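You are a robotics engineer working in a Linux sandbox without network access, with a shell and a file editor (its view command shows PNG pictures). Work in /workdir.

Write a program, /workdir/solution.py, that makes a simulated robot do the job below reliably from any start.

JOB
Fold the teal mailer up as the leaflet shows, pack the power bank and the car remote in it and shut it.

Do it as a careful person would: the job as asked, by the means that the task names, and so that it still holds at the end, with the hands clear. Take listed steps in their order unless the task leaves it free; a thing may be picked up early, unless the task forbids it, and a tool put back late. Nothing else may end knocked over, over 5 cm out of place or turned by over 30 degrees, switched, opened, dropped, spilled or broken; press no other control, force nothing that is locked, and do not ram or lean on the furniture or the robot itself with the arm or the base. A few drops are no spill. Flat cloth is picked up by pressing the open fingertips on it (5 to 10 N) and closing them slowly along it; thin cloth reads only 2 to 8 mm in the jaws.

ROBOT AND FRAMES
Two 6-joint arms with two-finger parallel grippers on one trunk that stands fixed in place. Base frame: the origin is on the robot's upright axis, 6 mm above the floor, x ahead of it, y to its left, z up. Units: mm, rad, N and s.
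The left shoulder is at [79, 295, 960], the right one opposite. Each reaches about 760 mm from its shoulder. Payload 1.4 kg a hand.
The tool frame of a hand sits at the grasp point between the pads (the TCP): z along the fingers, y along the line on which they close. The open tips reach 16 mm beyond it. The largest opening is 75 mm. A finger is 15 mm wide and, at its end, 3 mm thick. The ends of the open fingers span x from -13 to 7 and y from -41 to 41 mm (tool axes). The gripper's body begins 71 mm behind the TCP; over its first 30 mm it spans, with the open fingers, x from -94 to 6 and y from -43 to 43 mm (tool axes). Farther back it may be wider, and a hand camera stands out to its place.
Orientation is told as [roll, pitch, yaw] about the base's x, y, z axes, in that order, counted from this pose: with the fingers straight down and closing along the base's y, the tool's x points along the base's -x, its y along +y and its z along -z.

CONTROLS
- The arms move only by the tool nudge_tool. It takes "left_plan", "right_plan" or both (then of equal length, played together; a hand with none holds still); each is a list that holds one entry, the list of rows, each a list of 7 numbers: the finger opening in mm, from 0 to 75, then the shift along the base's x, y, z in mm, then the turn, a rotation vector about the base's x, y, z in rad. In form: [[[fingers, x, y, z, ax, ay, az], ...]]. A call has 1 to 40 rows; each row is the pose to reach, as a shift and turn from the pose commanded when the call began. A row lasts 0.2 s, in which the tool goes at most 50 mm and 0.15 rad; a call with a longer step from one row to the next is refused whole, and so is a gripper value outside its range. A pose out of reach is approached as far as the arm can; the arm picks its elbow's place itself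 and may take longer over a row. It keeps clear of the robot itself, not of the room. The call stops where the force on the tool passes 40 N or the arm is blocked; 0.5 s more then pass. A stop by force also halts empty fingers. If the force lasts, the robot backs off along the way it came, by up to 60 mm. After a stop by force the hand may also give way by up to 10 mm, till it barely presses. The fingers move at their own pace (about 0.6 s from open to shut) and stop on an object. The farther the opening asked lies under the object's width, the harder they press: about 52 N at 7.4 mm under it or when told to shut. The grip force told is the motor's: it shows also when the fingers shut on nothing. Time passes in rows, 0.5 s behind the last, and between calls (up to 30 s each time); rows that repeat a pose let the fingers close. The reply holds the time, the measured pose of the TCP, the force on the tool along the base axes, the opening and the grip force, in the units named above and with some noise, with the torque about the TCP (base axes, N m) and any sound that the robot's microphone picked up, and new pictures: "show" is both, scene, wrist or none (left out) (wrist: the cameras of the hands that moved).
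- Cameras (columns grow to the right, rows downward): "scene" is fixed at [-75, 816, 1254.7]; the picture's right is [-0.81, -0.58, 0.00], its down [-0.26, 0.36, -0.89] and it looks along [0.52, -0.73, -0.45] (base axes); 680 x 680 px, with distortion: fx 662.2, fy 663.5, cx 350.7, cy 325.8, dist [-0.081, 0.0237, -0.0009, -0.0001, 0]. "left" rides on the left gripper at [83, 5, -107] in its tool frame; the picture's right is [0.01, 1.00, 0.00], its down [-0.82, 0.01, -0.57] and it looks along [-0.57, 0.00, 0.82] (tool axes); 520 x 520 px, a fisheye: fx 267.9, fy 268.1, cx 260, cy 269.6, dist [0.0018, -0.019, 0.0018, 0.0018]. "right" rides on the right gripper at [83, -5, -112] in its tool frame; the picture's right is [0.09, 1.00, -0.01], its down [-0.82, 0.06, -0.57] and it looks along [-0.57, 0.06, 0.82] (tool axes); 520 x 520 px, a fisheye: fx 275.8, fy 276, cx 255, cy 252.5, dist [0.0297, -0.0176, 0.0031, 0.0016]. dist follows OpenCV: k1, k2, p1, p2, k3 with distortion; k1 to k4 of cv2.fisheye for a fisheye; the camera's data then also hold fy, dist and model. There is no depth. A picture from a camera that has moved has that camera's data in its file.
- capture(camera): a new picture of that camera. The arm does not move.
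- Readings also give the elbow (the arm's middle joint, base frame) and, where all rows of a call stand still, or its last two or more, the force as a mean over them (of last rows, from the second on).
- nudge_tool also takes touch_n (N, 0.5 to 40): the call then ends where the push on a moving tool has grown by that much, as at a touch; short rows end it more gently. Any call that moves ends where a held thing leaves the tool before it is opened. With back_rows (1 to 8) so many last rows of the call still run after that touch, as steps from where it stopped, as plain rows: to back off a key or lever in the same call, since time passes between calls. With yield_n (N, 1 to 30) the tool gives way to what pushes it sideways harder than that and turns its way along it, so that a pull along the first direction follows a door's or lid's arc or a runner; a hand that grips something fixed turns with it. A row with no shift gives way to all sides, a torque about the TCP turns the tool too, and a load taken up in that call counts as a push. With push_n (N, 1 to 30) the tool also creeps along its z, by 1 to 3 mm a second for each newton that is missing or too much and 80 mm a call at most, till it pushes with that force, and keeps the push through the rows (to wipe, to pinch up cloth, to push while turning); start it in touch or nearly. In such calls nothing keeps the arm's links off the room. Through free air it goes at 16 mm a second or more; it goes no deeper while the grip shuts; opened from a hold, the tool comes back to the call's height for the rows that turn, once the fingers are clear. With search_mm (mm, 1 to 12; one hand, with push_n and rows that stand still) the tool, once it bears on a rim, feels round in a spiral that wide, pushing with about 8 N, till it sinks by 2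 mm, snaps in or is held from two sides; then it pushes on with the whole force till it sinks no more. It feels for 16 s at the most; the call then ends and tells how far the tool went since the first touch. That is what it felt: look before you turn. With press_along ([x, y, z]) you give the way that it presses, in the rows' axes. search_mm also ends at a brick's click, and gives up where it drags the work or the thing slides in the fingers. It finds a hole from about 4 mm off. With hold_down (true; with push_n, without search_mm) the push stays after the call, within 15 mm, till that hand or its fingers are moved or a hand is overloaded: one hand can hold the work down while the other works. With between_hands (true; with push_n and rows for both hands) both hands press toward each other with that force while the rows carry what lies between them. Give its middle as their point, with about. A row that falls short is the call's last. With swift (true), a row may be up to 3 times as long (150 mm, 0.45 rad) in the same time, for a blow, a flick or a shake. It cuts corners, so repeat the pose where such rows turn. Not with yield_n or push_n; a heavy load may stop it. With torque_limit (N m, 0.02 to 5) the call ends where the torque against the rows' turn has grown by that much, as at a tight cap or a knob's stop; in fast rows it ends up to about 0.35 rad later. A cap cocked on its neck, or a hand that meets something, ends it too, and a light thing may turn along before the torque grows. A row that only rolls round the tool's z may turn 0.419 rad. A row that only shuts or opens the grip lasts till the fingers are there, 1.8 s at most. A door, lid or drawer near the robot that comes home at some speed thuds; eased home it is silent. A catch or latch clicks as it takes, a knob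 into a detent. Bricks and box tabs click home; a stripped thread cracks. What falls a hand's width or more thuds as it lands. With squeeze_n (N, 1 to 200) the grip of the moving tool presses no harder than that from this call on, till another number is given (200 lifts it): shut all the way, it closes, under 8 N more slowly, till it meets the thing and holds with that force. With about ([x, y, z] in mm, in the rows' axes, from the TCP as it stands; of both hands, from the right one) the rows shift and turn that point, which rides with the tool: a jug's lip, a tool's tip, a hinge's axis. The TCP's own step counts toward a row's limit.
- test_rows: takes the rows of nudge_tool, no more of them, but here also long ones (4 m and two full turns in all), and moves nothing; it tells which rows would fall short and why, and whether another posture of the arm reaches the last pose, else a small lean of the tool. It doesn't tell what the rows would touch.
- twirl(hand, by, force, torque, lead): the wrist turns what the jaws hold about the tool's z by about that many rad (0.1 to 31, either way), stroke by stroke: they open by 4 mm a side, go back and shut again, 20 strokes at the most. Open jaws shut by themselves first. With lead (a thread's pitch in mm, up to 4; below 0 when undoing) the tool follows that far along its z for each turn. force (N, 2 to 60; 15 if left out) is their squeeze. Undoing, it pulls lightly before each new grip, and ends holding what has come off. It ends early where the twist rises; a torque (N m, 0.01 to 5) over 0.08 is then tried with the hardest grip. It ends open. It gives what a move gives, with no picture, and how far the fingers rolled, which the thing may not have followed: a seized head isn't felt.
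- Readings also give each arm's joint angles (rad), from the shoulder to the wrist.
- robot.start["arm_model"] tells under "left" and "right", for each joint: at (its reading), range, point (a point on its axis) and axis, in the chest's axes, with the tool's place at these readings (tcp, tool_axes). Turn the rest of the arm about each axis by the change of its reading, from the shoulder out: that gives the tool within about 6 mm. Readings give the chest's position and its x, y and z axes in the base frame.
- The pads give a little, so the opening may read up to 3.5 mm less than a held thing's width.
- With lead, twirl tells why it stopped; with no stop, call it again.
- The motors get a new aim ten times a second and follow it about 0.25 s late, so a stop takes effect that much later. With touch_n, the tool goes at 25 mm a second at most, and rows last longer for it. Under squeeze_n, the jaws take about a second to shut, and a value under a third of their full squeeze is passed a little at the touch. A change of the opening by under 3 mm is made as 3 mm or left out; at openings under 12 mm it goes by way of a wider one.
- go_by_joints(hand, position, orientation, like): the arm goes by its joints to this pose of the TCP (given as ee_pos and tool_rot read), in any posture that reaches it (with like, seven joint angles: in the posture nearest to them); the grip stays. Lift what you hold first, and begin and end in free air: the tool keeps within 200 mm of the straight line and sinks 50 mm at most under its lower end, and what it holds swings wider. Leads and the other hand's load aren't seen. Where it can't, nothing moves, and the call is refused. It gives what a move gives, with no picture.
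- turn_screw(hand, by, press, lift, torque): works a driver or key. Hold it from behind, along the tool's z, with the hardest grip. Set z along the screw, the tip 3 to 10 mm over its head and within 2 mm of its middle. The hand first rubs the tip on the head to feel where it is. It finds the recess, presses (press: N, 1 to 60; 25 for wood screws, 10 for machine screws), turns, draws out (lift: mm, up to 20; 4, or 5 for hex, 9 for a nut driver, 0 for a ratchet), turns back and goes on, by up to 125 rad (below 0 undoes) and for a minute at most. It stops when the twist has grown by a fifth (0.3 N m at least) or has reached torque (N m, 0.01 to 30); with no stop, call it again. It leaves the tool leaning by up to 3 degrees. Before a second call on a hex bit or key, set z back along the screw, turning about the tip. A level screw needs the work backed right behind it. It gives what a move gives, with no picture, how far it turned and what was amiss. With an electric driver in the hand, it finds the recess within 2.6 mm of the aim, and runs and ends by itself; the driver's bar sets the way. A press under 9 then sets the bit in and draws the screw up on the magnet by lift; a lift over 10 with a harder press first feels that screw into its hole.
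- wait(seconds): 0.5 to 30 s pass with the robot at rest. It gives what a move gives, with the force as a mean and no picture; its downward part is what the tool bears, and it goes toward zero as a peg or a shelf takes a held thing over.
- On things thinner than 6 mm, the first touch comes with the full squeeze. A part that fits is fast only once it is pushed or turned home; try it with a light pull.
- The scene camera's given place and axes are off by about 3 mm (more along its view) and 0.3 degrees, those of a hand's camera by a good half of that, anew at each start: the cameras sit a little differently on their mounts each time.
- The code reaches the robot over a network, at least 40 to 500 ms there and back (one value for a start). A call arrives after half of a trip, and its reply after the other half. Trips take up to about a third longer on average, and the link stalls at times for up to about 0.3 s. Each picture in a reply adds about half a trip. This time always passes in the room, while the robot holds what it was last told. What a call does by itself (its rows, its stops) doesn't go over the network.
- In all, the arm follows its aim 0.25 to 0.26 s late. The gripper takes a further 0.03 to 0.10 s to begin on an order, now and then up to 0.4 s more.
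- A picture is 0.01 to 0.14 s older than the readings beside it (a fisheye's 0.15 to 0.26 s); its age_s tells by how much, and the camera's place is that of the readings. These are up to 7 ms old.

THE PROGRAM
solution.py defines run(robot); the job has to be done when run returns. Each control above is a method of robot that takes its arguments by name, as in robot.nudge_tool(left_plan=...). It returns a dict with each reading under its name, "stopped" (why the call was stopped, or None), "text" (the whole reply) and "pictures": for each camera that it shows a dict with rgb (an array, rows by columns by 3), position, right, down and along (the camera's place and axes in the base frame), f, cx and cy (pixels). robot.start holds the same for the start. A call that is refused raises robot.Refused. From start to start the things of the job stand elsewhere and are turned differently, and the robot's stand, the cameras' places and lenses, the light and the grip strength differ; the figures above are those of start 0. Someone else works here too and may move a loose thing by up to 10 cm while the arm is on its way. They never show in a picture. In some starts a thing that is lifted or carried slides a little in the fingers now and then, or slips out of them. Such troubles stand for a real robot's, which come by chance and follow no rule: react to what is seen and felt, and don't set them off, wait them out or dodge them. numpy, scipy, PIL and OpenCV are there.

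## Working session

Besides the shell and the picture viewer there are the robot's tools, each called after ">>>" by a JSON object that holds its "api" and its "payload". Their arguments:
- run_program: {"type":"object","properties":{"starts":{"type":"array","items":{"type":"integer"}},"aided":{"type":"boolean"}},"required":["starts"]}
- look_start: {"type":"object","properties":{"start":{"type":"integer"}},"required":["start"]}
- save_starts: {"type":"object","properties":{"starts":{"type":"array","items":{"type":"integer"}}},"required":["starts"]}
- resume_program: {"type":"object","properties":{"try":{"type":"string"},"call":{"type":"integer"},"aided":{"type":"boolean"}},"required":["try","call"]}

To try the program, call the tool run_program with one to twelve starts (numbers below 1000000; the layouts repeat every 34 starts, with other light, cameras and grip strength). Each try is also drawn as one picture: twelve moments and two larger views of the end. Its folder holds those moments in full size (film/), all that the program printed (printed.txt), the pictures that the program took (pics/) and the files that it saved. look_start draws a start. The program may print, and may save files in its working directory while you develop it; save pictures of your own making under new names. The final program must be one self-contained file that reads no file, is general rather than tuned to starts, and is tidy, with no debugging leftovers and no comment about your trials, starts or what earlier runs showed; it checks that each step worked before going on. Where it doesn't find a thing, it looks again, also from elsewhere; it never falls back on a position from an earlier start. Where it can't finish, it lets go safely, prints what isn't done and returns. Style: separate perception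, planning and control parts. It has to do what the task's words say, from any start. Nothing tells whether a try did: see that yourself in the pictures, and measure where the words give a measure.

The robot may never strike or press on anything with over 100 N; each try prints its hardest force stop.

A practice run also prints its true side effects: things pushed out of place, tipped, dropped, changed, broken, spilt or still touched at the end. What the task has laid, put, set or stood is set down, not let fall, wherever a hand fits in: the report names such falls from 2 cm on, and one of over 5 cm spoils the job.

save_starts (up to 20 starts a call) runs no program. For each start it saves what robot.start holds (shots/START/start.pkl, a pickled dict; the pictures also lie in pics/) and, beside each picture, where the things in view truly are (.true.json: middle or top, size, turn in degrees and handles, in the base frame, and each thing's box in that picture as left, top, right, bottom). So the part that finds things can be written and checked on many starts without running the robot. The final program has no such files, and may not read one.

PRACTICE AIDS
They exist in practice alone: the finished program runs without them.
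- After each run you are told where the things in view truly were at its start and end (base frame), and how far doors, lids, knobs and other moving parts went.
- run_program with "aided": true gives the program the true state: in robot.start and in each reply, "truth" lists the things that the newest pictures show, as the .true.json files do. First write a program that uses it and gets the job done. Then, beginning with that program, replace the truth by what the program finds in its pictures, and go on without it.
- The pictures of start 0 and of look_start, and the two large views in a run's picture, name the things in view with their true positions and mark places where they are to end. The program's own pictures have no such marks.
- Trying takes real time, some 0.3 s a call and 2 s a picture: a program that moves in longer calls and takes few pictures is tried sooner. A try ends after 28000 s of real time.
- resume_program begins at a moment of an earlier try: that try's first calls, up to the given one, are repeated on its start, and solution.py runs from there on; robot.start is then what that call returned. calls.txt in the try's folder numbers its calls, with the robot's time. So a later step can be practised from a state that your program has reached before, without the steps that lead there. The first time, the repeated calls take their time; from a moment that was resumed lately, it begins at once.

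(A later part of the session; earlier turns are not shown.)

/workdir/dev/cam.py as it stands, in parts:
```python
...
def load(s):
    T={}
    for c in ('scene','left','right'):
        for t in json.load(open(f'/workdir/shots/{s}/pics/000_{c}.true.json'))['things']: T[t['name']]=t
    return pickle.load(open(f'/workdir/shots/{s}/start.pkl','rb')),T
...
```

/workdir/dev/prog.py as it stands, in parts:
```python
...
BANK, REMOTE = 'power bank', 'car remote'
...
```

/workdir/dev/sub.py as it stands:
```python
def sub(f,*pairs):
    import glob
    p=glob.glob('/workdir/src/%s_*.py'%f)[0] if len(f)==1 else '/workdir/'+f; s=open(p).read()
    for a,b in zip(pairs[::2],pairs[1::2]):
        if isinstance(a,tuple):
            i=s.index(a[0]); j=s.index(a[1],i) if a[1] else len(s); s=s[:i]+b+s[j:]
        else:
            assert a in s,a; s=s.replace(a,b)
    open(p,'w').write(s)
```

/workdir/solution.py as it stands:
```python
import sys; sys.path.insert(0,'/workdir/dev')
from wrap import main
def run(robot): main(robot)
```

```bash
cd /workdir && cat build.py src/a_geometry.py && sed -n 1,116p src/b_shapes.py
```

```text
import glob,sys
def source(): return '\n\n'.join(open(f).read().rstrip()+'\n' for f in sorted(glob.glob('/workdir/src/[a-z]_*.py')))
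if __name__=='__main__':
    open('/workdir/dev/prog.py','w').write(source())
    if sys.argv[1:]==['final']: open('/workdir/solution.py','w').write(source())
"""Fold the teal mailer, pack the power bank and the car remote in it, and shut it.

Lengths are in mm, forces in N, and angles in degrees unless they belong to a joint or a rotation vector.
"""
import contextlib
import copy
import itertools
import re
from collections import namedtuple
from functools import partial

import cv2
import numpy as np
from scipy import ndimage, spatial

LEFT, RIGHT = 'left', 'right'
HANDS = (LEFT, RIGHT)
OUTWARD = {LEFT: 1, RIGHT: -1}
UP = np.array([0.0, 0.0, 1.0])
DOWN = -UP


class Trouble(Exception):
    """A step could not be done."""


class NotSeen(Trouble):
    """The pictures do not show what was looked for."""


class Dropped(Trouble):
    """The fingers do not hold what they should."""


class Halted(Trouble):
    """A move could not be planned or did not run to its end."""


# ================================================================ geometry

def rotation(vector):
    return cv2.Rodrigues(np.asarray(vector, float))[0]


def rotvec(matrix):
    axis = np.array([matrix[2, 1] - matrix[1, 2], matrix[0, 2] - matrix[2, 0], matrix[1, 0] - matrix[0, 1]]) / 2
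    sine, cosine = np.linalg.norm(axis), (np.trace(matrix) - 1) / 2
    if cosine < -0.99:
        return cv2.Rodrigues(np.ascontiguousarray(matrix))[0].ravel()
    return axis * (np.arctan2(sine, cosine) / sine if sine > 1e-9 else 1.0)


def rx(degrees):
    return rotation([np.radians(degrees), 0, 0])


def ry(degrees):
    return rotation([0, np.radians(degrees), 0])


def rz(degrees):
    return rotation([0, 0, np.radians(degrees)])


def sin(degrees):
    return np.sin(np.radians(degrees))


def cos(degrees):
    return np.cos(np.radians(degrees))


def wrap(degrees, period=360):
    return (degrees + period / 2) % period - period / 2


def bearing(vector):
    return np.degrees(np.arctan2(vector[1], vector[0]))


def pose(turn=np.eye(3), place=(0, 0, 0)):
    matrix = np.eye(4)
    matrix[:3, :3], matrix[:3, 3] = turn, place
    return matrix


def inverse(matrix):
    return pose(matrix[:3, :3].T, -matrix[:3, :3].T @ matrix[:3, 3])


def apply(matrix, points):
    return np.asarray(points, float) @ matrix[:3, :3].T + matrix[:3, 3]


def difference(to, start):
    """Shift and rotation vector, in the common axes, that lead from one pose to another."""
    return np.concatenate([to[:3, 3] - start[:3, 3], rotvec(to[:3, :3] @ start[:3, :3].T)])


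def displaced(start, step):
    return pose(rotation(step[3:6]) @ start[:3, :3], start[:3, 3] + step[:3])


def shifted(start, shift):
    return pose(start[:3, :3], start[:3, 3] + shift)


def levelled(tilted, height):
    return pose(rz(bearing(tilted[:, 0])), [*tilted[:2, 3], height])


def leaning(azimuth, lean=0, spin=0):
    """Tool axes of a hand that leans toward an azimuth; without spin its camera is on that side."""
    return rz(azimuth) @ ry(lean) @ rz(spin) @ np.diag([1.0, -1.0, -1.0])


def tip(y=0.0, x=1.7):
    """A point on the end of the fingers, in the tool frame."""
    return np.array([x, y, 16.0])


def corners(xs, ys, zs):
    return np.array([(x, y, z) for x in xs for y in ys for z in zs], float)


# A tool pose to reach, with the finger opening and the wrench that the tool is to exert there.
Way = namedtuple('Way', 'pose opening force', defaults=(None, None))
# ================================================================ shapes
# The mailer's frame has its origin in the middle of the floor panel, x to the box's right and y toward the lid.

CARD = 3.0
WALL = 58.0
FRONT, BACK, SIDE = -52.5, 52.5, 88.3
EAR, WING, LID, TUCK, TUCK_END = 85.0, 77.5, 110.5, 212.3, 264.0

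Panel = namedtuple('Panel', 'parent point axis outline')
Mailer = namedtuple('Mailer', 'place angles')


def blank_panels():
    """Each panel's parent, crease and outline in the flat blank."""
    def whole(half):
        return half + [(-x, y) for x, y in half[::-1]]

    found = {
        'floor': (None, (0, 0), (1, 0), whole([(SIDE, FRONT), (SIDE, BACK)])),
        'front': ('floor', (0, FRONT), (-1, 0),
                  whole([(3, -101), (7, -103.5), (9.2, -106.6), (10, -LID), (EAR, -LID), (EAR, FRONT)])),
        'back': ('floor', (0, BACK), (1, 0), whole([(EAR, BACK), (EAR, LID)])),
        'lid': ('back', (0, LID), (1, 0), whole([(WING, LID), (WING, TUCK)])),
        'tuck': ('lid', (0, TUCK), (1, 0),
                 whole([(72.8, TUCK), (72.8, 243), (71, 251), (67, 257.5), (61, 262), (53, TUCK_END)])),
    }
    ear = [(EAR, 55.5), (131, 55.5), (133.5, 58), (133.5, 92.2), (109, 106.8), (EAR, 108.5)]
    for name, s in ((LEFT, -1), (RIGHT, 1)):
        for part, parent, crease, outline in (
                ('front ear', 'front', EAR, [(x, -y) for x, y in ear[::-1]]),
                ('back ear', 'back', EAR, ear),
                ('outer', 'floor', SIDE, [(SIDE, -54), (146.3, -54), (146.3, 54), (SIDE, 54)]),
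                ('top', name + ' outer', 146.3, [(146.3, -50), (153.2, -50), (153.2, 50), (146.3, 50)]),
                ('inner', name + ' top', 153.2, [(153.2, -49.7), (209.2, -46.7), (209.2, 46.7), (153.2, 49.7)]),
                ('wing', 'lid', WING, [(WING, 112.5), (92, 117.2), (106, 127.6), (117.3, 141.6), (126.2, 156.3),
                                       (126.2, 188.6), (WING, 205.9)])):
            found[name + ' ' + part] = (parent, (s * crease, 0), (0, -s), [(s * x, y) for x, y in outline][::s])
    return {name: Panel(parent, np.r_[point, 0.0], np.r_[axis, 0.0], np.c_[outline, np.zeros(len(outline))])
            for name, (parent, point, axis, outline) in found.items()}


PANELS = blank_panels()
FLAT = dict.fromkeys(PANELS, 0.0)
LATCHED = {'front ear': 90, 'back ear': 90, 'outer': 90, 'top': 80, 'inner': 99}
SHUT = {**dict.fromkeys(PANELS, 90.0), 'floor': 0.0}


def unfold(mailer):
    """For each panel, the transform from the flat blank to where the panel is."""
    placed = {None: mailer.place}
    for name, panel in PANELS.items():
        turn = rotation(panel.axis * np.radians(mailer.angles[name]))
        placed[name] = placed[panel.parent] @ pose(turn, panel.point - turn @ panel.point)
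    return np.array([placed[name] for name in PANELS])


def carried(placed, owners, points):
    """Points of the flat blank, each taken along by the panel that it belongs to."""
    return np.einsum('nij,nj->ni', placed[owners, :3, :3], points) + placed[owners, :3, 3]


def hangs_on(name, crease):
    return name is not None and (name == crease or hangs_on(PANELS[name].parent, crease))


class Blank:
    """The flat blank as a raster of panel numbers, and as points on its faces and along its panels' rims."""

    CELL, HALF = 0.5, 600

    def __init__(self):
        self.raster = np.full((2 * self.HALF, 2 * self.HALF), -1, np.int16)
        rims = []
        for number, panel in enumerate(PANELS.values()):
            cv2.fillPoly(self.raster, [self.cells(panel.outline)], number)
            for start, end in zip(panel.outline, np.roll(panel.outline, -1, axis=0)):
                length = np.linalg.norm(end - start)
                along = (end - start) / length
                if length > 7:
                    rims += [(number, start + along * distance, along)
                             for distance in np.linspace(2.5, length - 2.5, int(length / 5) + 1)]
        self.rim_owners, self.rim, self.along = map(np.array, zip(*rims))
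        self.outward = np.cross(self.along, UP)
        self.creased = self.panel_at(self.rim + 0.8 * self.outward) >= 0
        grid = corners(np.arange(-210, 211, 4), np.arange(-110, 265, 4), [0])
        self.face = grid[self.panel_at(grid) >= 0]
        self.face_owners = self.panel_at(self.face)

    def cells(self, points):
        return np.clip(np.round(points[..., :2] / self.CELL) + self.HALF, 0, 2 * self.HALF - 1).astype(np.int32)

    def panel_at(self, points):
        cells = self.cells(points)
        return self.raster[cells[..., 1], cells[..., 0]]

    def first_hit(self, placed, points):
        """Where the rays from the origin through the points first meet a panel, as a share of the way to them."""
        turns = placed[:, :3, :3]
        eyes, rays = -placed[:, None, :3, 3] @ turns, points @ turns
        share = -eyes[..., 2] / (rays[..., 2] + 1e-12)
        met = self.panel_at(eyes + rays * share[..., None]) == np.arange(len(placed))[:, None]
        return np.where(met & (share > 0), share, np.inf).min(axis=0)


BLANK = Blank()

BANK, REMOTE = 'power bank', 'car remote'
USUAL_SIZES = {BANK: np.array([92, 54, 16.0]), REMOTE: np.array([72, 36, 16.0])}
CORNER_RADII = {BANK: 4, REMOTE: 9}
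HUES = {BANK: (0.3, 0.3), REMOTE: (0, 0)}

# An item's frame has its origin in the item's middle and x along its length.
Item = namedtuple('Item', 'name place size')


def item_hull(item):
```

```bash
cd /workdir && sed -n 1,288p src/d_perception.py; sed -n 336,390p src/d_perception.py
```

```text
# ================================================================ perception

class View:
    """A hand camera's picture, with the state of the arm that took it."""

    def __init__(self, picture, hand, joints, read_pose):
        self.hand, self.joints = hand, joints
        self.focal = np.array([picture['f'], picture['fy']])
        self.centre = np.array([picture['cx'], picture['cy']]) + 0.7
        self.distortion = [*picture['dist'][::-1], 1]
        u, _, v = np.linalg.svd(np.array([picture['right'], picture['down'], picture['along']]).T)
        self.camera = pose(u @ v, picture['position'])
        self.mount = inverse(read_pose) @ self.camera
        self.rgb = cv2.GaussianBlur(picture['rgb'].astype(np.float32), (0, 0), 0.7)
        red, green, blue = np.moveaxis(self.rgb, 2, 0)
        self.strength = np.clip(green - red, -8, None)
        self.teal = ((green - red) / (green + red + 10) > 0.15) & (blue < 1.25 * green + 3) & (blue > 0.7 * green)
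        self.clear = np.zeros(red.shape, np.uint8)
        cv2.circle(self.clear, self.centre.astype(int), int(1.03 * self.focal[0]), 1, -1)

    def project(self, points):
        """Pixels of points given in the camera's axes."""
        radius = np.maximum(np.hypot(points[..., 0], points[..., 1]), 1e-9)
        angle = np.arctan2(radius, points[..., 2])
        scale = angle * np.polyval(self.distortion, np.minimum(angle, 1.3) ** 2) / radius
        return points[..., :2] * scale[..., None] * self.focal + self.centre

    def pixels(self, points):
        return self.project(apply(inverse(self.camera), points))

    def hide(self, parts, margin):
        """Rule out the pixels behind convex parts, given by their corners in the base frame."""
        for part in parts:
            points = apply(inverse(self.camera), filled(part))
            ahead = points[points[:, 2] > 0]
            if len(ahead):
                cv2.fillConvexPoly(self.clear, cv2.convexHull(self.project(ahead).astype(np.int32)), 0)
        self.clear = cv2.erode(self.clear, None, iterations=margin, borderValue=0)

    def without(self, mailer):
        view = copy.copy(self)
        view.clear = np.ones_like(self.clear)
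        view.hide(mailer_parts(mailer), 2)
        view.clear &= self.clear
        return view

    @staticmethod
    def sample(image, pixels, order=0):
        return ndimage.map_coordinates(image, [pixels[..., 1], pixels[..., 0]], order=order)

    def colours(self, pixels):
        """Logarithms of red, green and blue; their two differences make the hue, which shade does not change."""
        return np.log(np.stack([self.sample(channel, pixels, 1) for channel in np.moveaxis(self.rgb, 2, 0)], -1) + 8)

    def teal_ends(self, pixels, normals, reach):
        """How far along each normal the teal ends, and whether it ends within reach at all."""
        steps = np.arange(-reach - 2.5, reach + 2.51, 0.5)
        line = pixels[:, None] + normals[:, None] * steps[:, None]
        strength, teal, clear = (np.lib.stride_tricks.sliding_window_view(self.sample(image, line, order), 11, axis=1)
                                 for image, order in ((self.strength, 1), (self.teal, 0), (self.clear, 0)))
        ends = teal[..., 1] & ~teal[..., 6:].all(axis=2) & (clear[..., 0] & clear[..., -1] > 0)
        drop = (strength[..., 4] - strength[..., 6]) * ends
        best = np.arange(len(pixels)), (drop * np.exp(-0.5 * (steps[5:-5] / reach) ** 2)).argmax(axis=1)
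        window = strength[best]
        window[:, 5:] = np.minimum.accumulate(window[:, 5:], axis=1)
        share = (window.mean(axis=1) - window[:, -1]) / np.maximum(window[:, 0] - window[:, -1], 1)
        return steps[5:-5][best[1]] + 5.5 * (np.clip(share, 0.2, 0.8) - 0.43), drop[best] > 2.5

    def match_rims(self, mailer, reach, chosen=slice(None)):
        """Pair the rim points that should show, as outline or as a brown cut edge, with where the teal ends."""
        placed = inverse(self.camera) @ unfold(mailer)
        owners, points, along, outward, creased = (
            values[chosen] for values in (BLANK.rim_owners, BLANK.rim, BLANK.along, BLANK.outward, BLANK.creased))
        to_eye = np.linalg.inv(placed)[owners, :3, 3] - points
        distance = np.linalg.norm(to_eye, axis=1, keepdims=True)
        aside = np.cross(along, to_eye) * np.sign(to_eye[:, 2:] + 1e-9)
        aside /= np.linalg.norm(aside, axis=1, keepdims=True)
        points = points + CARD / 2 * np.where(creased[:, None], aside, np.sign(to_eye[:, 2:]) * UP)
        seen = carried(placed, owners, points)
        pixel = carried(placed, owners, points + aside * distance / self.focal[0]) - seen
        unhidden = BLANK.first_hit(placed, seen) > 1 - 2 / distance[:, 0]
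        outline = np.all([np.isinf(BLANK.first_hit(placed, seen + pixel * far)) for far in (3, 7, 11)], axis=0)
        cut_shows = ~creased & (CARD * (to_eye * outward).sum(axis=1) * self.focal[0] > 1.2 * distance[:, 0] ** 2)
        pixels = self.project(seen)
        tangents = self.project(carried(placed, owners, points + along)) - pixels
        normals = tangents[:, ::-1] * [1, -1] / (np.linalg.norm(tangents, axis=1, keepdims=True) + 1e-9)
        normals *= np.sign(((self.project(seen + pixel) - pixels) * normals).sum(axis=1, keepdims=True))
        due = unhidden & (outline | cut_shows & (reach < 10)) & (self.sample(self.clear, pixels) > 0)
        offsets, found = self.teal_ends(pixels[due], normals[due], reach)
        ends = pixels[due] + normals[due] * offsets[:, None]
        return Matches(owners[due][found], points[due][found], ends[found], normals[due][found], due.sum())

    def match_outline(self, item, reach):
        """Pair points of an item's outline with where, coming from outside, the background's colour ends."""
        placed, hull = inverse(self.camera) @ item.place @ np.diag([*item.size, 1]), item_hull(item)
        seen = apply(placed, hull)
        ring = hull[cv2.convexHull((seen[:, :2] / np.maximum(seen[:, 2:], 1)).astype(np.float32), returnPoints=False)[:, 0]]
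        sides = np.roll(ring, -1, axis=0) - ring
        lengths = np.linalg.norm(sides * item.size, axis=1)
        stations = np.interp(np.arange(0, lengths.sum(), 4), np.r_[0, np.cumsum(lengths)], range(len(ring) + 1))
        points = ring[stations.astype(int)] + sides[stations.astype(int)] * (stations % 1)[:, None]
        pixels = self.project(apply(placed, points))
        tangents = self.project(apply(placed, points + 0.01 * sides[stations.astype(int)])) - pixels
        normals = tangents[:, ::-1] * [1, -1] / (np.linalg.norm(tangents, axis=1, keepdims=True) + 1e-12)
        steps = np.arange(reach + 2, -reach - 2.01, -0.25)
        line = pixels[:, None] + normals[:, None] * steps[:, None]
        colours = self.colours(line)
        colours -= colours[:, :1]
        change = np.hypot(np.expm1(colours).mean(axis=2), 1.4 * np.linalg.norm(np.diff(colours), axis=2))
        change = np.maximum.accumulate(change, axis=1)
        offsets = steps[:-6][(change[:, 6:] - change[:, :-6]).argmax(axis=1)]
        due = self.sample(self.clear, line).all(axis=1)
        found = due & (change[:, -1] > 0.2)
        ends = pixels + normals * offsets[:, None]
        return Matches(np.zeros(found.sum(), int), points[found], ends[found], normals[found], due.sum())

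    def rim_errors(self, placed, matches):
        pixels = self.pixels(carried(placed, matches.owners, matches.points))
        return ((pixels - matches.pixels) * matches.normals).sum(axis=1)


Matches = namedtuple('Matches', 'owners points pixels normals due')

# How far an item on a level surface may be off: in place, in turn, and in the share of its size.
LYING = (10, 10, 0.3, 0.002, 0.002, 0.3, 0.04)


def robust_step(errors, spread, pull, scale):
    """A Gauss-Newton step under a Cauchy loss and a Gaussian prior centred on `pull`, and its covariance."""
    size = len(spread)
    base = errors(np.zeros(size))
    jacobian = np.array([(errors(change) - base) * 1e3 for change in np.diag(spread) * 1e-3]).T
    step = np.zeros(size)
    for _ in range(8):
        weighted = jacobian.T / (1 + ((base + jacobian @ step) / scale) ** 2) / (2 * scale) ** 2
        covariance = np.linalg.inv(weighted @ jacobian + np.eye(size))
        step = covariance @ (pull / spread - weighted @ base)
    return step * spread, covariance * np.outer(spread, spread)


def fit_mailer(views, expected, spread, loose, reaches):
    """Fit the mailer's place and its `loose` creases to the pictures.

    Gives the mailer, the covariance of its place, and how many rim points were found of how many were due.
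    """
    def changed(step):
        bent = {name: mailer.angles[name] + by for name, by in zip(loose, step[6:])}
        return Mailer(displaced(mailer.place, step), {**mailer.angles, **bent})

    def errors(step):
        placed = unfold(changed(step))
        return np.concatenate([view.rim_errors(placed, found) for view, found in zip(views, matches)])

    mailer, spread = expected, np.array([*spread, *loose.values()], float)
    for reach in reaches:
        matches = [view.match_rims(mailer, reach) for view in views]
        pull = [*difference(expected.place, mailer.place), *(expected.angles[name] - mailer.angles[name] for name in loose)]
        step, covariance = robust_step(errors, spread, np.array(pull), 0.2 * reach)
        mailer = changed(step)
    found = (np.abs(errors(np.zeros(len(spread)))) < 1.5).sum()
    return mailer, covariance[:6, :6], found, sum(some.due for some in matches)


def search_crease(views, mailer, crease, low, likely, high):
    """The mailer with one crease at the angle, within a range, at which most of the rims beyond it are found."""
    chosen = np.array([hangs_on(name, crease) for name in PANELS])[BLANK.rim_owners]
    angles = np.arange(low, high + 1, 3.0)
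    trials = [Mailer(mailer.place, {**mailer.angles, crease: angle}) for angle in angles]
    scores = [sum(len(some.owners) - 0.35 * some.due for some in (view.match_rims(trial, 3, chosen) for view in views))
              for trial in trials]
    return trials[int(np.argmax(ndimage.gaussian_filter1d(scores, 0.8) - 0.04 * np.abs(angles - likely)))]


def search_place(views, angles, height, yaws):
    """Rough place of a mailer of known shape: where, layer by layer, most of it falls on teal."""
    cell, half, layer = 5, 60, 30
    xs, ys = np.arange(-150, 1000, cell), np.arange(-700, 700, cell)
    points = carried(unfold(Mailer(np.eye(4), angles)), BLANK.face_owners, BLANK.face)
    levels = np.round(points[:, 2] / layer) * layer
    evidence = {}
    for level in np.unique(levels):
        grid = np.stack(np.meshgrid(xs, ys, [height + level]), -1)[:, :, 0]
        evidence[level] = sum(view.sample(view.clear * (2 * view.teal.astype(np.float32) - 1), view.pixels(grid))
                              for view in views)
    best = -np.inf, None
    for yaw in yaws:
        cells, total = np.round((points @ rz(yaw).T)[:, :2] / cell).astype(int) + half, 0
        for level, seen in evidence.items():
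            shape = np.zeros((2 * half + 1, 2 * half + 1), np.float32)
            np.add.at(shape, tuple(cells[np.abs(points[:, 2] - level) < 4].T[::-1]), 1 if level == 0 else layer / 8)
            total = total + cv2.matchTemplate(seen, shape, cv2.TM_CCORR)
        _, score, _, (column, row) = cv2.minMaxLoc(total)
        if score > best[0]:
            best = score, pose(rz(yaw), [xs[column + half], ys[row + half], height])
    return best[1]


def covered_area(view, mailer):
    """How much of the open box's floor is covered by things of another hue than the card."""
    placed = inverse(view.camera) @ unfold(mailer)
    floor = apply(placed[0], corners(np.arange(-76, 77, 2), np.arange(-46, 47, 2), [16]))
    floor = view.project(floor[BLANK.first_hit(placed, floor) > 1])
    card = view.project(carried(placed, BLANK.face_owners, BLANK.face))
    card = card[view.sample(view.teal & view.clear, card) > 0]
    hues = np.moveaxis(np.diff(np.log(view.rgb + 4)), 2, 0)
    odd = np.linalg.norm([view.sample(hue, floor) - np.median(view.sample(hue, card)) for hue in hues], axis=0) > 0.22
    return 4 * (odd & (view.sample(view.clear, floor) > 0)).sum()


def teal_above(view, place):
    """The share of teal in the space just over the box, which is empty once the lid is down."""
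    view = view.without(Mailer(place, SHUT))
    pixels = view.pixels(apply(place, corners(range(-70, 71, 4), range(-44, 21, 4), WALL + np.arange(4, 25, 2))))
    return view.sample(view.teal & view.clear, pixels).sum() / max(1, view.sample(view.clear, pixels).sum())


def doubt(view, item):
    """How much speaks against an item in a view: the wrong hue on its top, and a great distance."""
    top = apply(item.place, corners(np.linspace(-0.4, 0.4, 9), np.linspace(-0.35, 0.35, 5), [0.5]) * item.size)
    off = np.linalg.norm(np.diff(view.colours(view.pixels(top))) - HUES[item.name], axis=1)
    distance = np.linalg.norm(view.camera[:3, 3] - item.place[:3, 3])
    return 2.5 * max(0, np.percentile(off, 70) - 0.22) + max(0, distance - 380) / 500


def fit_item(views, expected, spread, reaches):
    """Fit an item's place and size to the pictures; gives it with a measure of the fit, which is 1 at best."""
    def changed(step):
        return Item(item.name, item.place @ pose(rotation(step[3:6]), step[:3]), item.size * [1 + step[6], 1 + step[6], 1])

    def errors(step):
        _, place, size = changed(step)
        return np.concatenate([view.rim_errors((place * [*size, 1])[None], found) for view, found in zip(views, matches)])

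    item = expected
    for reach in reaches:
        matches = [view.match_outline(item, reach) for view in views]
        pull = [*difference(inverse(item.place) @ expected.place, np.eye(4)), expected.size[0] / item.size[0] - 1]
        item = changed(robust_step(errors, np.array(spread, float), np.array(pull), 0.25 * reach)[0])
    share = (np.abs(errors(np.zeros(7))) < 1.8).sum() / max(35, sum(some.due for some in matches))
    return item, share - 3 * max(0, abs(item.size[0] / USUAL_SIZES[item.name][0] - 1) - 0.09) - doubt(views[0], item)


class Ground:
    """What the pictures together show at one height, as a map seen from above."""

    CELL = 4
    PLACES = np.stack(np.meshgrid(np.arange(60, 900, CELL), np.arange(-740, 741, CELL), [0], indexing='ij'), -1)[:, :, 0]

    def __init__(self, views, height):
        self.places, layers = self.PLACES + UP * height, []
        for view in views:
            pixels, rays = view.pixels(self.places).astype(np.float32), view.camera[:3, 3] - self.places
            colour = np.log(cv2.remap(view.rgb, pixels, None, cv2.INTER_LINEAR) + 8)
            colour[(view.sample(view.clear, pixels) == 0) | (rays[..., 2] < 0.4 * np.linalg.norm(rays, axis=2))] = np.nan
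            layers.append(np.dstack([colour, np.linalg.norm(np.gradient(colour, axis=(0, 1)), axis=(0, 3))]))
        layers = np.sort(layers, axis=0)
        median = np.take_along_axis(layers, (np.isfinite(layers).sum(axis=0, keepdims=True) - 1) // 2, 0)[0]
        self.colour, self.roughness = median[..., :3], median[..., 3]

    @classmethod
    def cells(cls, points):
        cells = np.round((points - cls.PLACES[0, 0])[..., :2] / cls.CELL)
        return np.clip(cells, 0, np.array(cls.PLACES.shape[:2]) - 1).astype(int)

    @classmethod
    def hull(cls, cells):
        """The mask of the cells' convex hull."""
        hull = cv2.convexHull(np.ascontiguousarray(cells[:, ::-1], np.int32))
        return cv2.fillConvexPoly(np.zeros(cls.PLACES.shape[:2], np.uint8), hull, 1) > 0

    @classmethod
    def distance(cls, mask, border=False):
        """For each cell, how far it is from the mask; with `border`, all beyond the map belongs to the mask."""
        return ndimage.distance_transform_edt(~np.pad(mask, 1, constant_values=border))[1:-1, 1:-1] * cls.CELL

    def spots(self):
        """Rough places of the small things that are much darker or bluer than what lies around them."""
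        red, _, blue = np.moveaxis(np.where(np.isnan(self.colour), np.nanmedian(self.colour, axis=(0, 1)), self.colour), 2, 0)
        levels = [np.clip(45 * level, 0, 255).astype(np.uint8) for level in (red, red - blue + 3)]
        oddness = np.max([(cv2.medianBlur(level, 41) - level.astype(float)) / 45 for level in levels], axis=0)
        for least in (0.4, 0.25, 0.15):
            labels, count = ndimage.label(ndimage.binary_opening(ndimage.binary_fill_holes(oddness > least), iterations=2))
            for label in range(1, count + 1):
                spot = self.places[labels == label]
                if 1000 < len(spot) * self.CELL ** 2 < 9000:
                    yield pose(rz(bearing(np.linalg.eigh(np.cov(spot.T))[1][:, -1])), spot.mean(axis=0))



    def camera(self, view, change=0):
        errors = self.errors[view.hand] + change
        tool = self.arms[view.hand].true_pose(view.joints, errors)
        return tool @ view.mount @ pose(rotation(errors[20:]), errors[17:20])

    def place(self, index=-1):
        x, y, yaw = self.places[index]
        return pose(rotation(UP * yaw), [x, y, self.height])

    def add(self, view, place, covariance, touched):
        """Take in where a view shows the blank. It gets a new place if it was touched or the old one does not fit."""
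        lever = np.eye(6)
        lever[:3, 3:] = np.cross(np.eye(3), place[:3, 3] - view.camera[:3, 3]).T
        weight = np.linalg.cholesky(np.linalg.inv(covariance + lever @ self.SLACK @ lever.T)).T
        sighting = view, inverse(view.camera) @ place, weight
        if touched or self.surprise(sighting) > 80:
            self.places.append(np.array([*place[:2, 3], np.radians(bearing(place[:, 0]))]))
        self.sightings.append((*sighting, len(self.places) - 1))
        for _ in range(2):
            self.adjust()

    def linearised(self, view, seen, weight, index):
        """A sighting's weighted misfit, and its derivatives by all that is adjusted."""
        count = len(self.SPREAD)
        misfit, *varied = (difference(self.camera(view, change) @ seen, self.place(index))
                           for change in [0, *np.diag(self.SPREAD) * 1e-3])
        jacobian = np.zeros((6, 2 * count + 1 + 3 * len(self.places)))
        jacobian[:, HANDS.index(view.hand) * count + np.arange(count)] = (varied - misfit).T * 1e3
        jacobian[[2, 0, 1, 5], 2 * count + np.array([0, 3 * index + 1, 3 * index + 2, 3 * index + 3])] = -1
        return weight @ misfit, weight @ jacobian

    def surprise(self, sighting):
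        """By how much a sighting's squared misfit would fall if the blank had been moved."""
        misfit, jacobian = self.linearised(*sighting, len(self.places) - 1)
        still, free = jacobian @ self.covariance @ jacobian.T + np.eye(6), jacobian[:, -3:] * [100, 100, 1]
        return misfit @ (np.linalg.inv(still) - np.linalg.inv(still + free @ free.T)) @ misfit

    def adjust(self):
        count = 2 * len(self.SPREAD)
        pull = -np.concatenate([self.errors[hand] / self.SPREAD for hand in HANDS] + [np.zeros(1 + 3 * len(self.places))])
        information = np.diag(np.where(np.arange(len(pull)) < count, 1, 1e-6))
        for sighting in self.sightings:
            misfit, jacobian = self.linearised(*sighting)
            weighted = jacobian.T / np.sqrt(1 + (misfit / 2) ** 2)
            information += weighted @ jacobian
            pull -= weighted @ misfit
        self.covariance = np.linalg.inv(information)
        step = self.covariance @ pull
        for hand, change in zip(HANDS, step[:count].reshape(2, -1)):
            self.errors[hand] = self.arms[hand].errors = self.errors[hand] + change * self.SPREAD
        self.height += step[count]
        self.places = list(self.places + step[count + 1:].reshape(-1, 3))
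```

```bash
cd /workdir; ls /tmp/*leaf* dev/*leaf* *leaf* 2>/dev/null; python3 - <<'E'
import sys; sys.path.insert(0,'dev')
from sub import sub
sub('b','HUES = {BANK: (0.3, 0.3), REMOTE: (0, 0)}','HUES = {BANK: (0.3, 0.3), REMOTE: (0, 0)}  # blue and black, as logarithms of green to red and of blue to green')
E
python3 build.py final; python3 -m pyflakes solution.py 2>&1 | head; awk 'length>130' solution.py | wc -l; awk 'length>120' solution.py | wc -l; ls shots | wc -l; ls shots/5/pics
```

```text
python3.13: No module named pyflakes
0
39
34
000_left.json
000_left.png
000_left.true.json
000_right.json
000_right.png
000_right.true.json
000_scene.json
000_scene.png
000_scene.true.json
```

```bash
cd /workdir && python3 - <<'E'
import json,glob,cv2,numpy as np
ims=[]
for s in range(34):
    best=None
    for c in ('scene','left','right'):
        f=f'shots/{s}/pics/000_{c}'
        d=json.load(open(f+'.true.json')); d=d if isinstance(d,list) else d['things']
        for t in d:
            if t['name']=='leaflet':
                b=t['box']; a=(b[2]-b[0])*(b[3]-b[1])
                if best is None or a>best[0]: best=(a,f,b)
    if best:
        _,f,b=best; im=cv2.imread(f+'.png')[max(0,int(b[1])):int(b[3]),max(0,int(b[0])):int(b[2])]; ims.append((best[0],s,cv2.resize(im,(330,330),interpolation=cv2.INTER_CUBIC)))
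ims=sorted(ims,key=lambda x:-x[0])[:12]; print([i[1] for i in ims])
ims=[i[2] for i in ims]+[np.zeros((330,330,3),np.uint8)]*(12-len(ims))
cv2.imwrite('/tmp/a.png',np.vstack([np.hstack(ims[i:i+4]) for i in (0,4,8)]))
E
```

```text
[]
```

View /tmp/a.png

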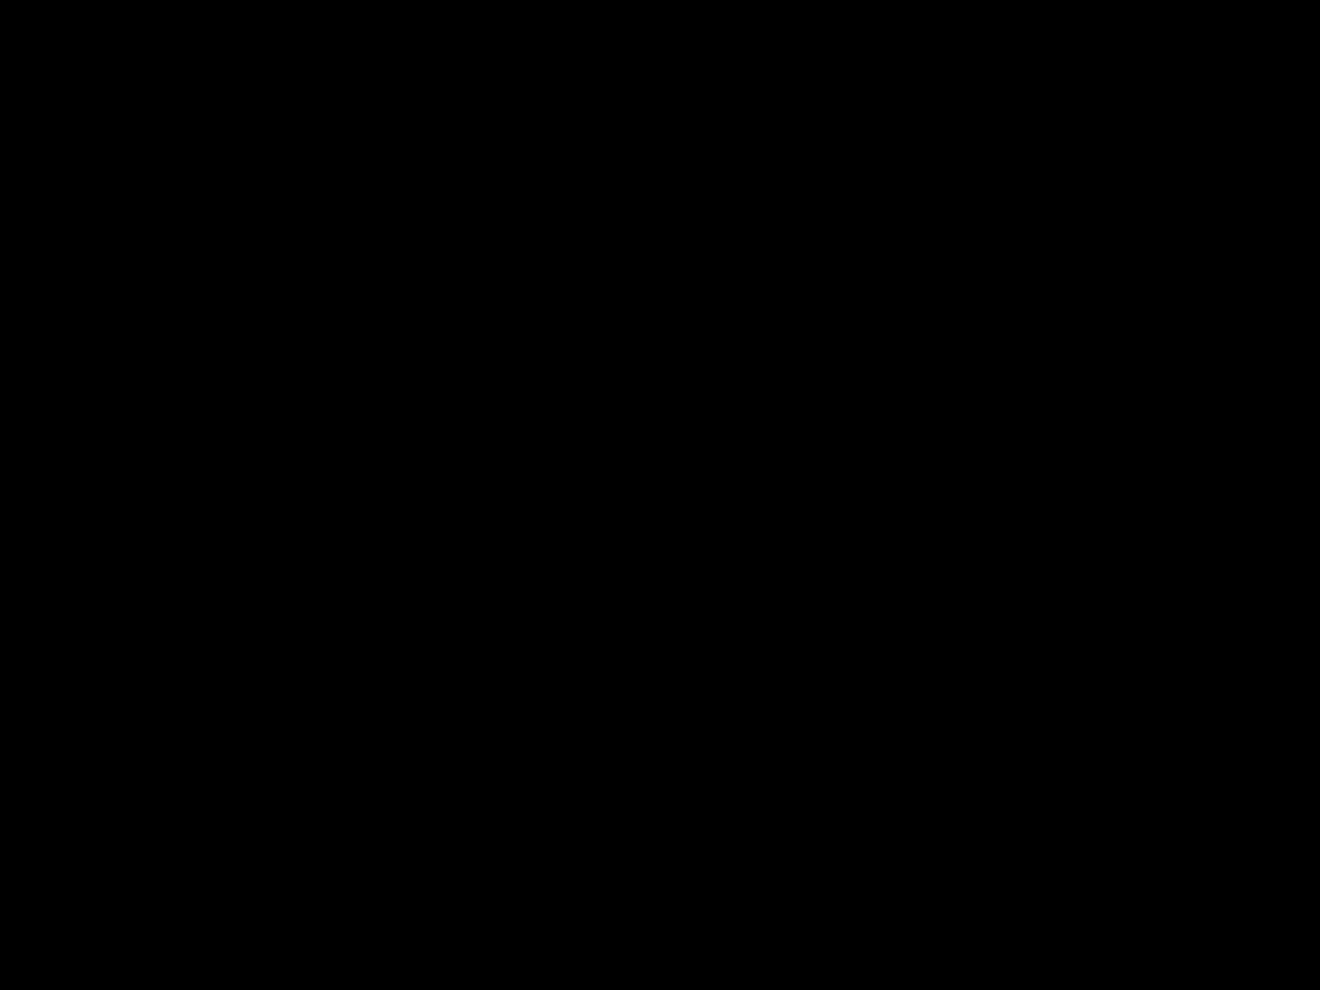

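```bash
cd /workdir && python3 - <<'E'
import json,glob,cv2,numpy as np
ims=[]
for d in sorted(glob.glob('runs/09[13]_*'))[:20]:
    f=sorted(glob.glob(d+'/film/*'))
    im=cv2.imread(f[7]); k=im.shape[0]/680
    ims.append(cv2.resize(im[int(180*k):int(500*k),0:int(320*k)],(300,300),interpolation=cv2.INTER_CUBIC))
cv2.imwrite('/tmp/a.png',np.vstack([np.hstack(ims[i:i+5]) for i in (0,5,10,15)]))
E
```

```text
(no output)
```

View /tmp/a.png

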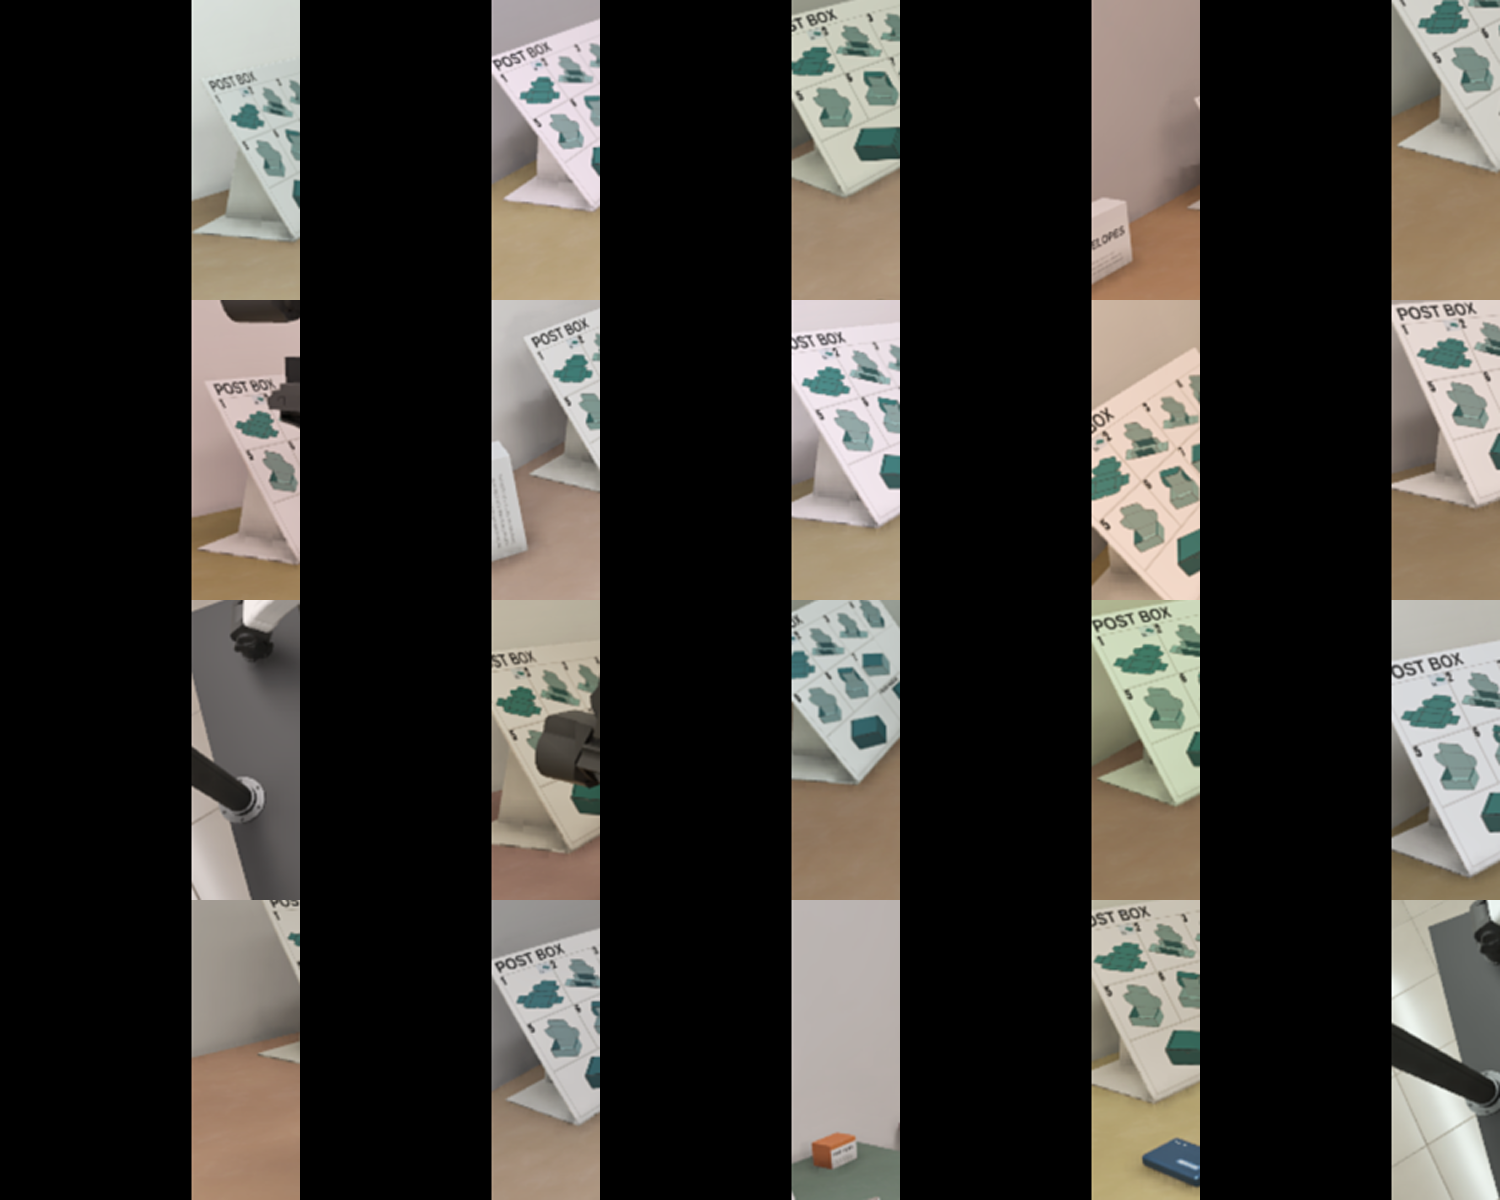

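```bash
cd /workdir && python3 build.py final && cp solution.py dev/v1.py && python3 -c "
import random; random.seed(5)
L=list(range(34)); random.shuffle(L); S=[k+34*random.randrange(100,29000) for k in L]; print(S[:12],L[:12]); print(S[12:24]); print(S[24:])"
```

```text
[5381, 974244, 9337, 236755, 865294, 243469, 188189, 975383, 188880, 325705, 352820, 224982] [9, 8, 21, 13, 28, 29, 33, 25, 10, 19, 2, 4]
[604152, 979490, 758606, 700502, 231570, 205791, 772837, 222746, 430365, 336275, 27415, 405793]
[465635, 188323, 165736, 297303, 75980, 373130, 339142, 914057, 675330, 656420]
```

>>> {"api": "run_program", "payload": {"starts": [5381,974244,9337,236755,865294,243469,188189,975383,188880,325705,352820,224982]}}

```text
start 5381: the program ran to its end; ended at 794 s after 406 calls; force stops 0; side effects: none; picture: runs/094_start5381/film.png
truly, at the start (base frame, mm): teal mailer middle [463.0, 13.0, 751.0], turned -24.0 degrees; power bank middle [389.0, 336.0, 758.0], turned 144.0 degrees; teal mailer inside top [464.0, 17.0, 753.0], turned -24.0 degrees; car remote middle [431.0, -344.0, 757.0], turned 91.0 degrees; teal mailer left inner wall middle [297.0, 88.0, 751.0], turned to 0.0 degrees (shut 90.0, open 0.0); teal mailer left wall top middle [326.0, 75.0, 751.0], turned to 0.0 degrees (shut 90.0, open 0.0); teal mailer left outer wall middle [356.0, 62.0, 751.0], turned to -0.0 degrees (shut 90.0, open 0.0); teal mailer left back ear middle [397.0, 131.0, 751.0], turned to 0.0 degrees (shut 90.0, open 0.0); teal mailer left front ear middle [331.0, -15.0, 751.0], turned to -0.0 degrees (shut 90.0, open 0.0); teal mailer left lid wing middle [440.0, 201.0, 751.0], turned to 0.0 degrees (shut 90.0, open 0.0); teal mailer back wall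 middle [496.0, 88.0, 751.0], turned to -0.0 degrees (shut 90.0, open 0.0); teal mailer front wall middle [429.0, -61.0, 751.0], turned to 0.0 degrees (shut 90.0, open 0.0); teal mailer lid middle [529.0, 161.0, 751.0], turned to -0.0 degrees (shut 90.0, open 0.0); teal mailer tuck flap middle [560.0, 230.0, 751.0], turned to -0.0 degrees (shut 90.0, open 0.0); teal mailer right back ear middle [594.0, 42.0, 751.0], turned to 0.0 degrees (shut 90.0, open 0.0); teal mailer right outer wall middle [570.0, -35.0, 751.0], turned to -0.0 degrees (shut 90.0, open 0.0)
truly, at the end (base frame, mm): teal mailer middle [405.0, 22.0, 751.0], turned -85.0 degrees; teal mailer left wall top middle [397.0, 107.0, 810.0], turned to 81.6 degrees (shut 90.0, open 0.0); teal mailer left outer wall middle [397.0, 110.0, 781.0], turned to 89.6 degrees (shut 90.0, open 0.0); teal mailer left inner wall middle [397.0, 103.0, 782.0], turned to 97.7 degrees (shut 90.0, open 0.0); teal mailer right wall top middle [412.0, -63.0, 810.0], turned to 79.6 degrees (shut 90.0, open 0.0); teal mailer right outer wall middle [412.0, -66.0, 781.0], turned to 89.6 degrees (shut 90.0, open 0.0); teal mailer right inner wall middle [412.0, -59.0, 782.0], turned to 99.6 degrees (shut 90.0, open 0.0); teal mailer lid middle [405.0, 22.0, 807.0], turned to 91.3 degrees (shut 90.0, open 0.0); teal mailer front wall middle [352.0, 18.0, 780.0], turned to 89.1 degrees (shut 90.0, open 0.0); teal mailer tuck flap middle [355.0, 18.0, 779.0], turned to 88.3 degrees (shut 90.0, open 0.0)
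truly, parts that move: teal mailer left inner wall turns from 90 (shut) to 0 (open) degrees: 0 at the start, 0 to 111.5 on the way, 97.7 at the end; teal mailer left wall top turns from 90 (shut) to 0 (open) degrees: 0 at the start, 0 to 99.1 on the way, 81.6 at the end; teal mailer left outer wall turns from 90 (shut) to 0 (open) degrees: -0 at the start, -0 to 90.5 on the way, 89.6 at the end; teal mailer left back ear turns from 90 (shut) to 0 (open) degrees: 0 at the start, -44.5 to 164 on the way, 89.5 at the end; teal mailer left front ear turns from 90 (shut) to 0 (open) degrees: -0 at the start, -52.2 to 156.4 on the way, 89.5 at the end; teal mailer left lid wing turns from 90 (shut) to 0 (open) degrees: 0 at the start, -7 to 154.3 on the way, 90.3 at the end; teal mailer back wall turns from 90 (shut) to 0 (open) degrees: -0 at the start, -0 to 152.2 on the way, 91.3 at the end; teal mailer front wall turns from 90 (shut) to 0 (open) degrees: 0 at the start, 0 to 153.2 on the way, 89.1 at the end
The mailer is folded, packed and shut.

start 974244: the program ran to its end; ended at 848 s after 409 calls; force stops 0; side effects: none; picture: runs/094_start974244/film.png
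truly, at the start (base frame, mm): teal mailer middle [445.0, -78.0, 734.0], turned 140.0 degrees; power bank middle [525.0, 121.0, 740.0], turned 105.0 degrees; teal mailer inside top [442.0, -81.0, 735.0], turned 140.0 degrees; car remote middle [231.0, -407.0, 740.0], turned -144.0 degrees; teal mailer tuck flap middle [291.0, -259.0, 734.0], turned to -0.0 degrees (shut 90.0, open 0.0); teal mailer lid middle [340.0, -201.0, 734.0], turned to -0.0 degrees (shut 90.0, open 0.0); teal mailer left lid wing middle [415.0, -265.0, 734.0], turned to 0.0 degrees (shut 90.0, open 0.0); teal mailer right lid wing middle [265.0, -138.0, 734.0], turned to 0.0 degrees (shut 90.0, open 0.0); teal mailer back wall middle [392.0, -140.0, 734.0], turned to -0.0 degrees (shut 90.0, open 0.0); teal mailer left back ear middle [475.0, -209.0, 734.0], turned to 0.0 degrees (shut 90.0, open 0.0); teal mailer right back ear middle [311.0, -69.0, 734.0], turned to 0.0 degrees (shut 90.0, open 0.0); teal mailer left outer wall middle [534.0, -154.0, 734.0], turned to -0.0 degrees (shut 90.0, open 0.0); teal mailer right outer wall middle [355.0, -2.0, 734.0], turned to -0.0 degrees (shut 90.0, open 0.0); teal mailer left wall top middle [559.0, -175.0, 734.0], turned to 0.0 degrees (shut 90.0, open 0.0); teal mailer right wall top middle [330.0, 19.0, 734.0], turned to 0.0 degrees (shut 90.0, open 0.0); teal mailer left inner wall middle [583.0, -196.0, 734.0], turned to 0.0 degrees (shut 90.0, open 0.0)
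truly, at the end (base frame, mm): teal mailer middle [410.0, -1.0, 734.0], turned -90.0 degrees; teal mailer right wall top middle [410.0, -86.0, 792.0], turned to 80.7 degrees (shut 90.0, open 0.0); teal mailer left wall top middle [409.0, 84.0, 793.0], turned to 80.0 degrees (shut 90.0, open 0.0); teal mailer right outer wall middle [410.0, -90.0, 763.0], turned to 89.6 degrees (shut 90.0, open 0.0); teal mailer left outer wall middle [409.0, 87.0, 763.0], turned to 89.6 degrees (shut 90.0, open 0.0); teal mailer right inner wall middle [410.0, -82.0, 765.0], turned to 98.5 degrees (shut 90.0, open 0.0); teal mailer left inner wall middle [409.0, 80.0, 765.0], turned to 99.2 degrees (shut 90.0, open 0.0); teal mailer front wall middle [357.0, -1.0, 763.0], turned to 89.1 degrees (shut 90.0, open 0.0); teal mailer lid middle [410.0, -1.0, 790.0], turned to 91.3 degrees (shut 90.0, open 0.0)
truly, parts that move: teal mailer tuck flap turns from 90 (shut) to 0 (open) degrees: -0 at the start, -0 to 138.4 on the way, 88.3 at the end; teal mailer lid turns from 90 (shut) to 0 (open) degrees: -0 at the start, -14.6 to 91.3 on the way, 91.3 at the end; teal mailer left lid wing turns from 90 (shut) to 0 (open) degrees: 0 at the start, -14.6 to 156.6 on the way, 91.8 at the end; teal mailer right lid wing turns from 90 (shut) to 0 (open) degrees: 0 at the start, -14.6 to 172 on the way, 92.9 at the end; teal mailer back wall turns from 90 (shut) to 0 (open) degrees: -0 at the start, -0 to 153 on the way, 91.3 at the end; teal mailer left back ear turns from 90 (shut) to 0 (open) degrees: 0 at the start, -47 to 170 on the way, 89.5 at the end; teal mailer right back ear turns from 90 (shut) to 0 (open) degrees: 0 at the start, -47 to 160.8 on the way, 89.5 at the end; teal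 mailer left outer wall turns from 90 (shut) to 0 (open) degrees: -0 at the start, -0 to 90.7 on the way, 89.6 at the end
The mailer is folded, packed and shut.

start 9337: the program ran to its end; ended at 929 s after 429 calls; force stops 0; side effects: none; picture: runs/094_start9337/film.png
truly, at the start (base frame, mm): teal mailer middle [461.0, -30.0, 748.0], turned -82.0 degrees; power bank middle [620.0, 270.0, 755.0], turned -110.0 degrees; teal mailer inside top [465.0, -29.0, 749.0], turned -82.0 degrees; car remote middle [635.0, -188.0, 755.0], turned 14.0 degrees; teal mailer right inner wall middle [486.0, -210.0, 748.0], turned to 0.0 degrees (shut 90.0, open 0.0); teal mailer right front ear middle [396.0, -147.0, 748.0], turned to -0.0 degrees (shut 90.0, open 0.0); teal mailer left inner wall middle [437.0, 150.0, 748.0], turned to 0.0 degrees (shut 90.0, open 0.0); teal mailer right wall top middle [481.0, -178.0, 748.0], turned to 0.0 degrees (shut 90.0, open 0.0); teal mailer left wall top middle [441.0, 119.0, 748.0], turned to 0.0 degrees (shut 90.0, open 0.0); teal mailer right outer wall middle [477.0, -146.0, 748.0], turned to -0.0 degrees (shut 90.0, open 0.0)
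truly, at the end (base frame, mm): teal mailer middle [423.0, 13.0, 748.0], turned -87.0 degrees; teal mailer left wall top middle [418.0, 98.0, 807.0], turned to 81.2 degrees (shut 90.0, open 0.0); teal mailer left outer wall middle [418.0, 101.0, 777.0], turned to 89.6 degrees (shut 90.0, open 0.0); teal mailer left inner wall middle [419.0, 94.0, 779.0], turned to 98.0 degrees (shut 90.0, open 0.0); teal mailer right wall top middle [428.0, -72.0, 807.0], turned to 80.2 degrees (shut 90.0, open 0.0); teal mailer right outer wall middle [428.0, -75.0, 777.0], turned to 89.6 degrees (shut 90.0, open 0.0); teal mailer right inner wall middle [428.0, -68.0, 779.0], turned to 99.0 degrees (shut 90.0, open 0.0); teal mailer front wall middle [370.0, 10.0, 777.0], turned to 89.1 degrees (shut 90.0, open 0.0); teal mailer lid middle [424.0, 13.0, 804.0], turned to 91.3 degrees (shut 90.0, open 0.0)
truly, parts that move: teal mailer right inner wall turns from 90 (shut) to 0 (open) degrees: 0 at the start, 0 to 111.1 on the way, 99 at the end; teal mailer right front ear turns from 90 (shut) to 0 (open) degrees: -0 at the start, -60 to 165.5 on the way, 89.5 at the end; teal mailer left inner wall turns from 90 (shut) to 0 (open) degrees: 0 at the start, 0 to 107.7 on the way, 98 at the end; teal mailer right wall top turns from 90 (shut) to 0 (open) degrees: 0 at the start, 0 to 98.7 on the way, 80.2 at the end; teal mailer left wall top turns from 90 (shut) to 0 (open) degrees: 0 at the start, 0 to 98.5 on the way, 81.2 at the end; teal mailer right outer wall turns from 90 (shut) to 0 (open) degrees: -0 at the start, -0 to 90.7 on the way, 89.6 at the end; teal mailer left front ear turns from 90 (shut) to 0 (open) degrees: -0 at the start, -60 to 158.8 on the way, 89.5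 at the end; teal mailer left outer wall turns from 90 (shut) to 0 (open) degrees: -0 at the start, -0 to 90.5 on the way, 89.6 at the end
The mailer is folded, packed and shut.

start 236755: the program ran to its end; ended at 868 s after 408 calls; force stops 0; side effects: none; picture: runs/094_start236755/film.png
truly, at the start (base frame, mm): teal mailer middle [456.0, -25.0, 737.0], turned -51.0 degrees; power bank middle [532.0, -329.0, 744.0], turned 23.0 degrees; teal mailer inside top [459.0, -22.0, 739.0], turned -51.0 degrees; car remote middle [450.0, 233.0, 744.0], turned -4.0 degrees; teal mailer left inner wall middle [343.0, 117.0, 737.0], turned to 0.0 degrees (shut 90.0, open 0.0); teal mailer left lid wing middle [522.0, 153.0, 737.0], turned to 0.0 degrees (shut 90.0, open 0.0)
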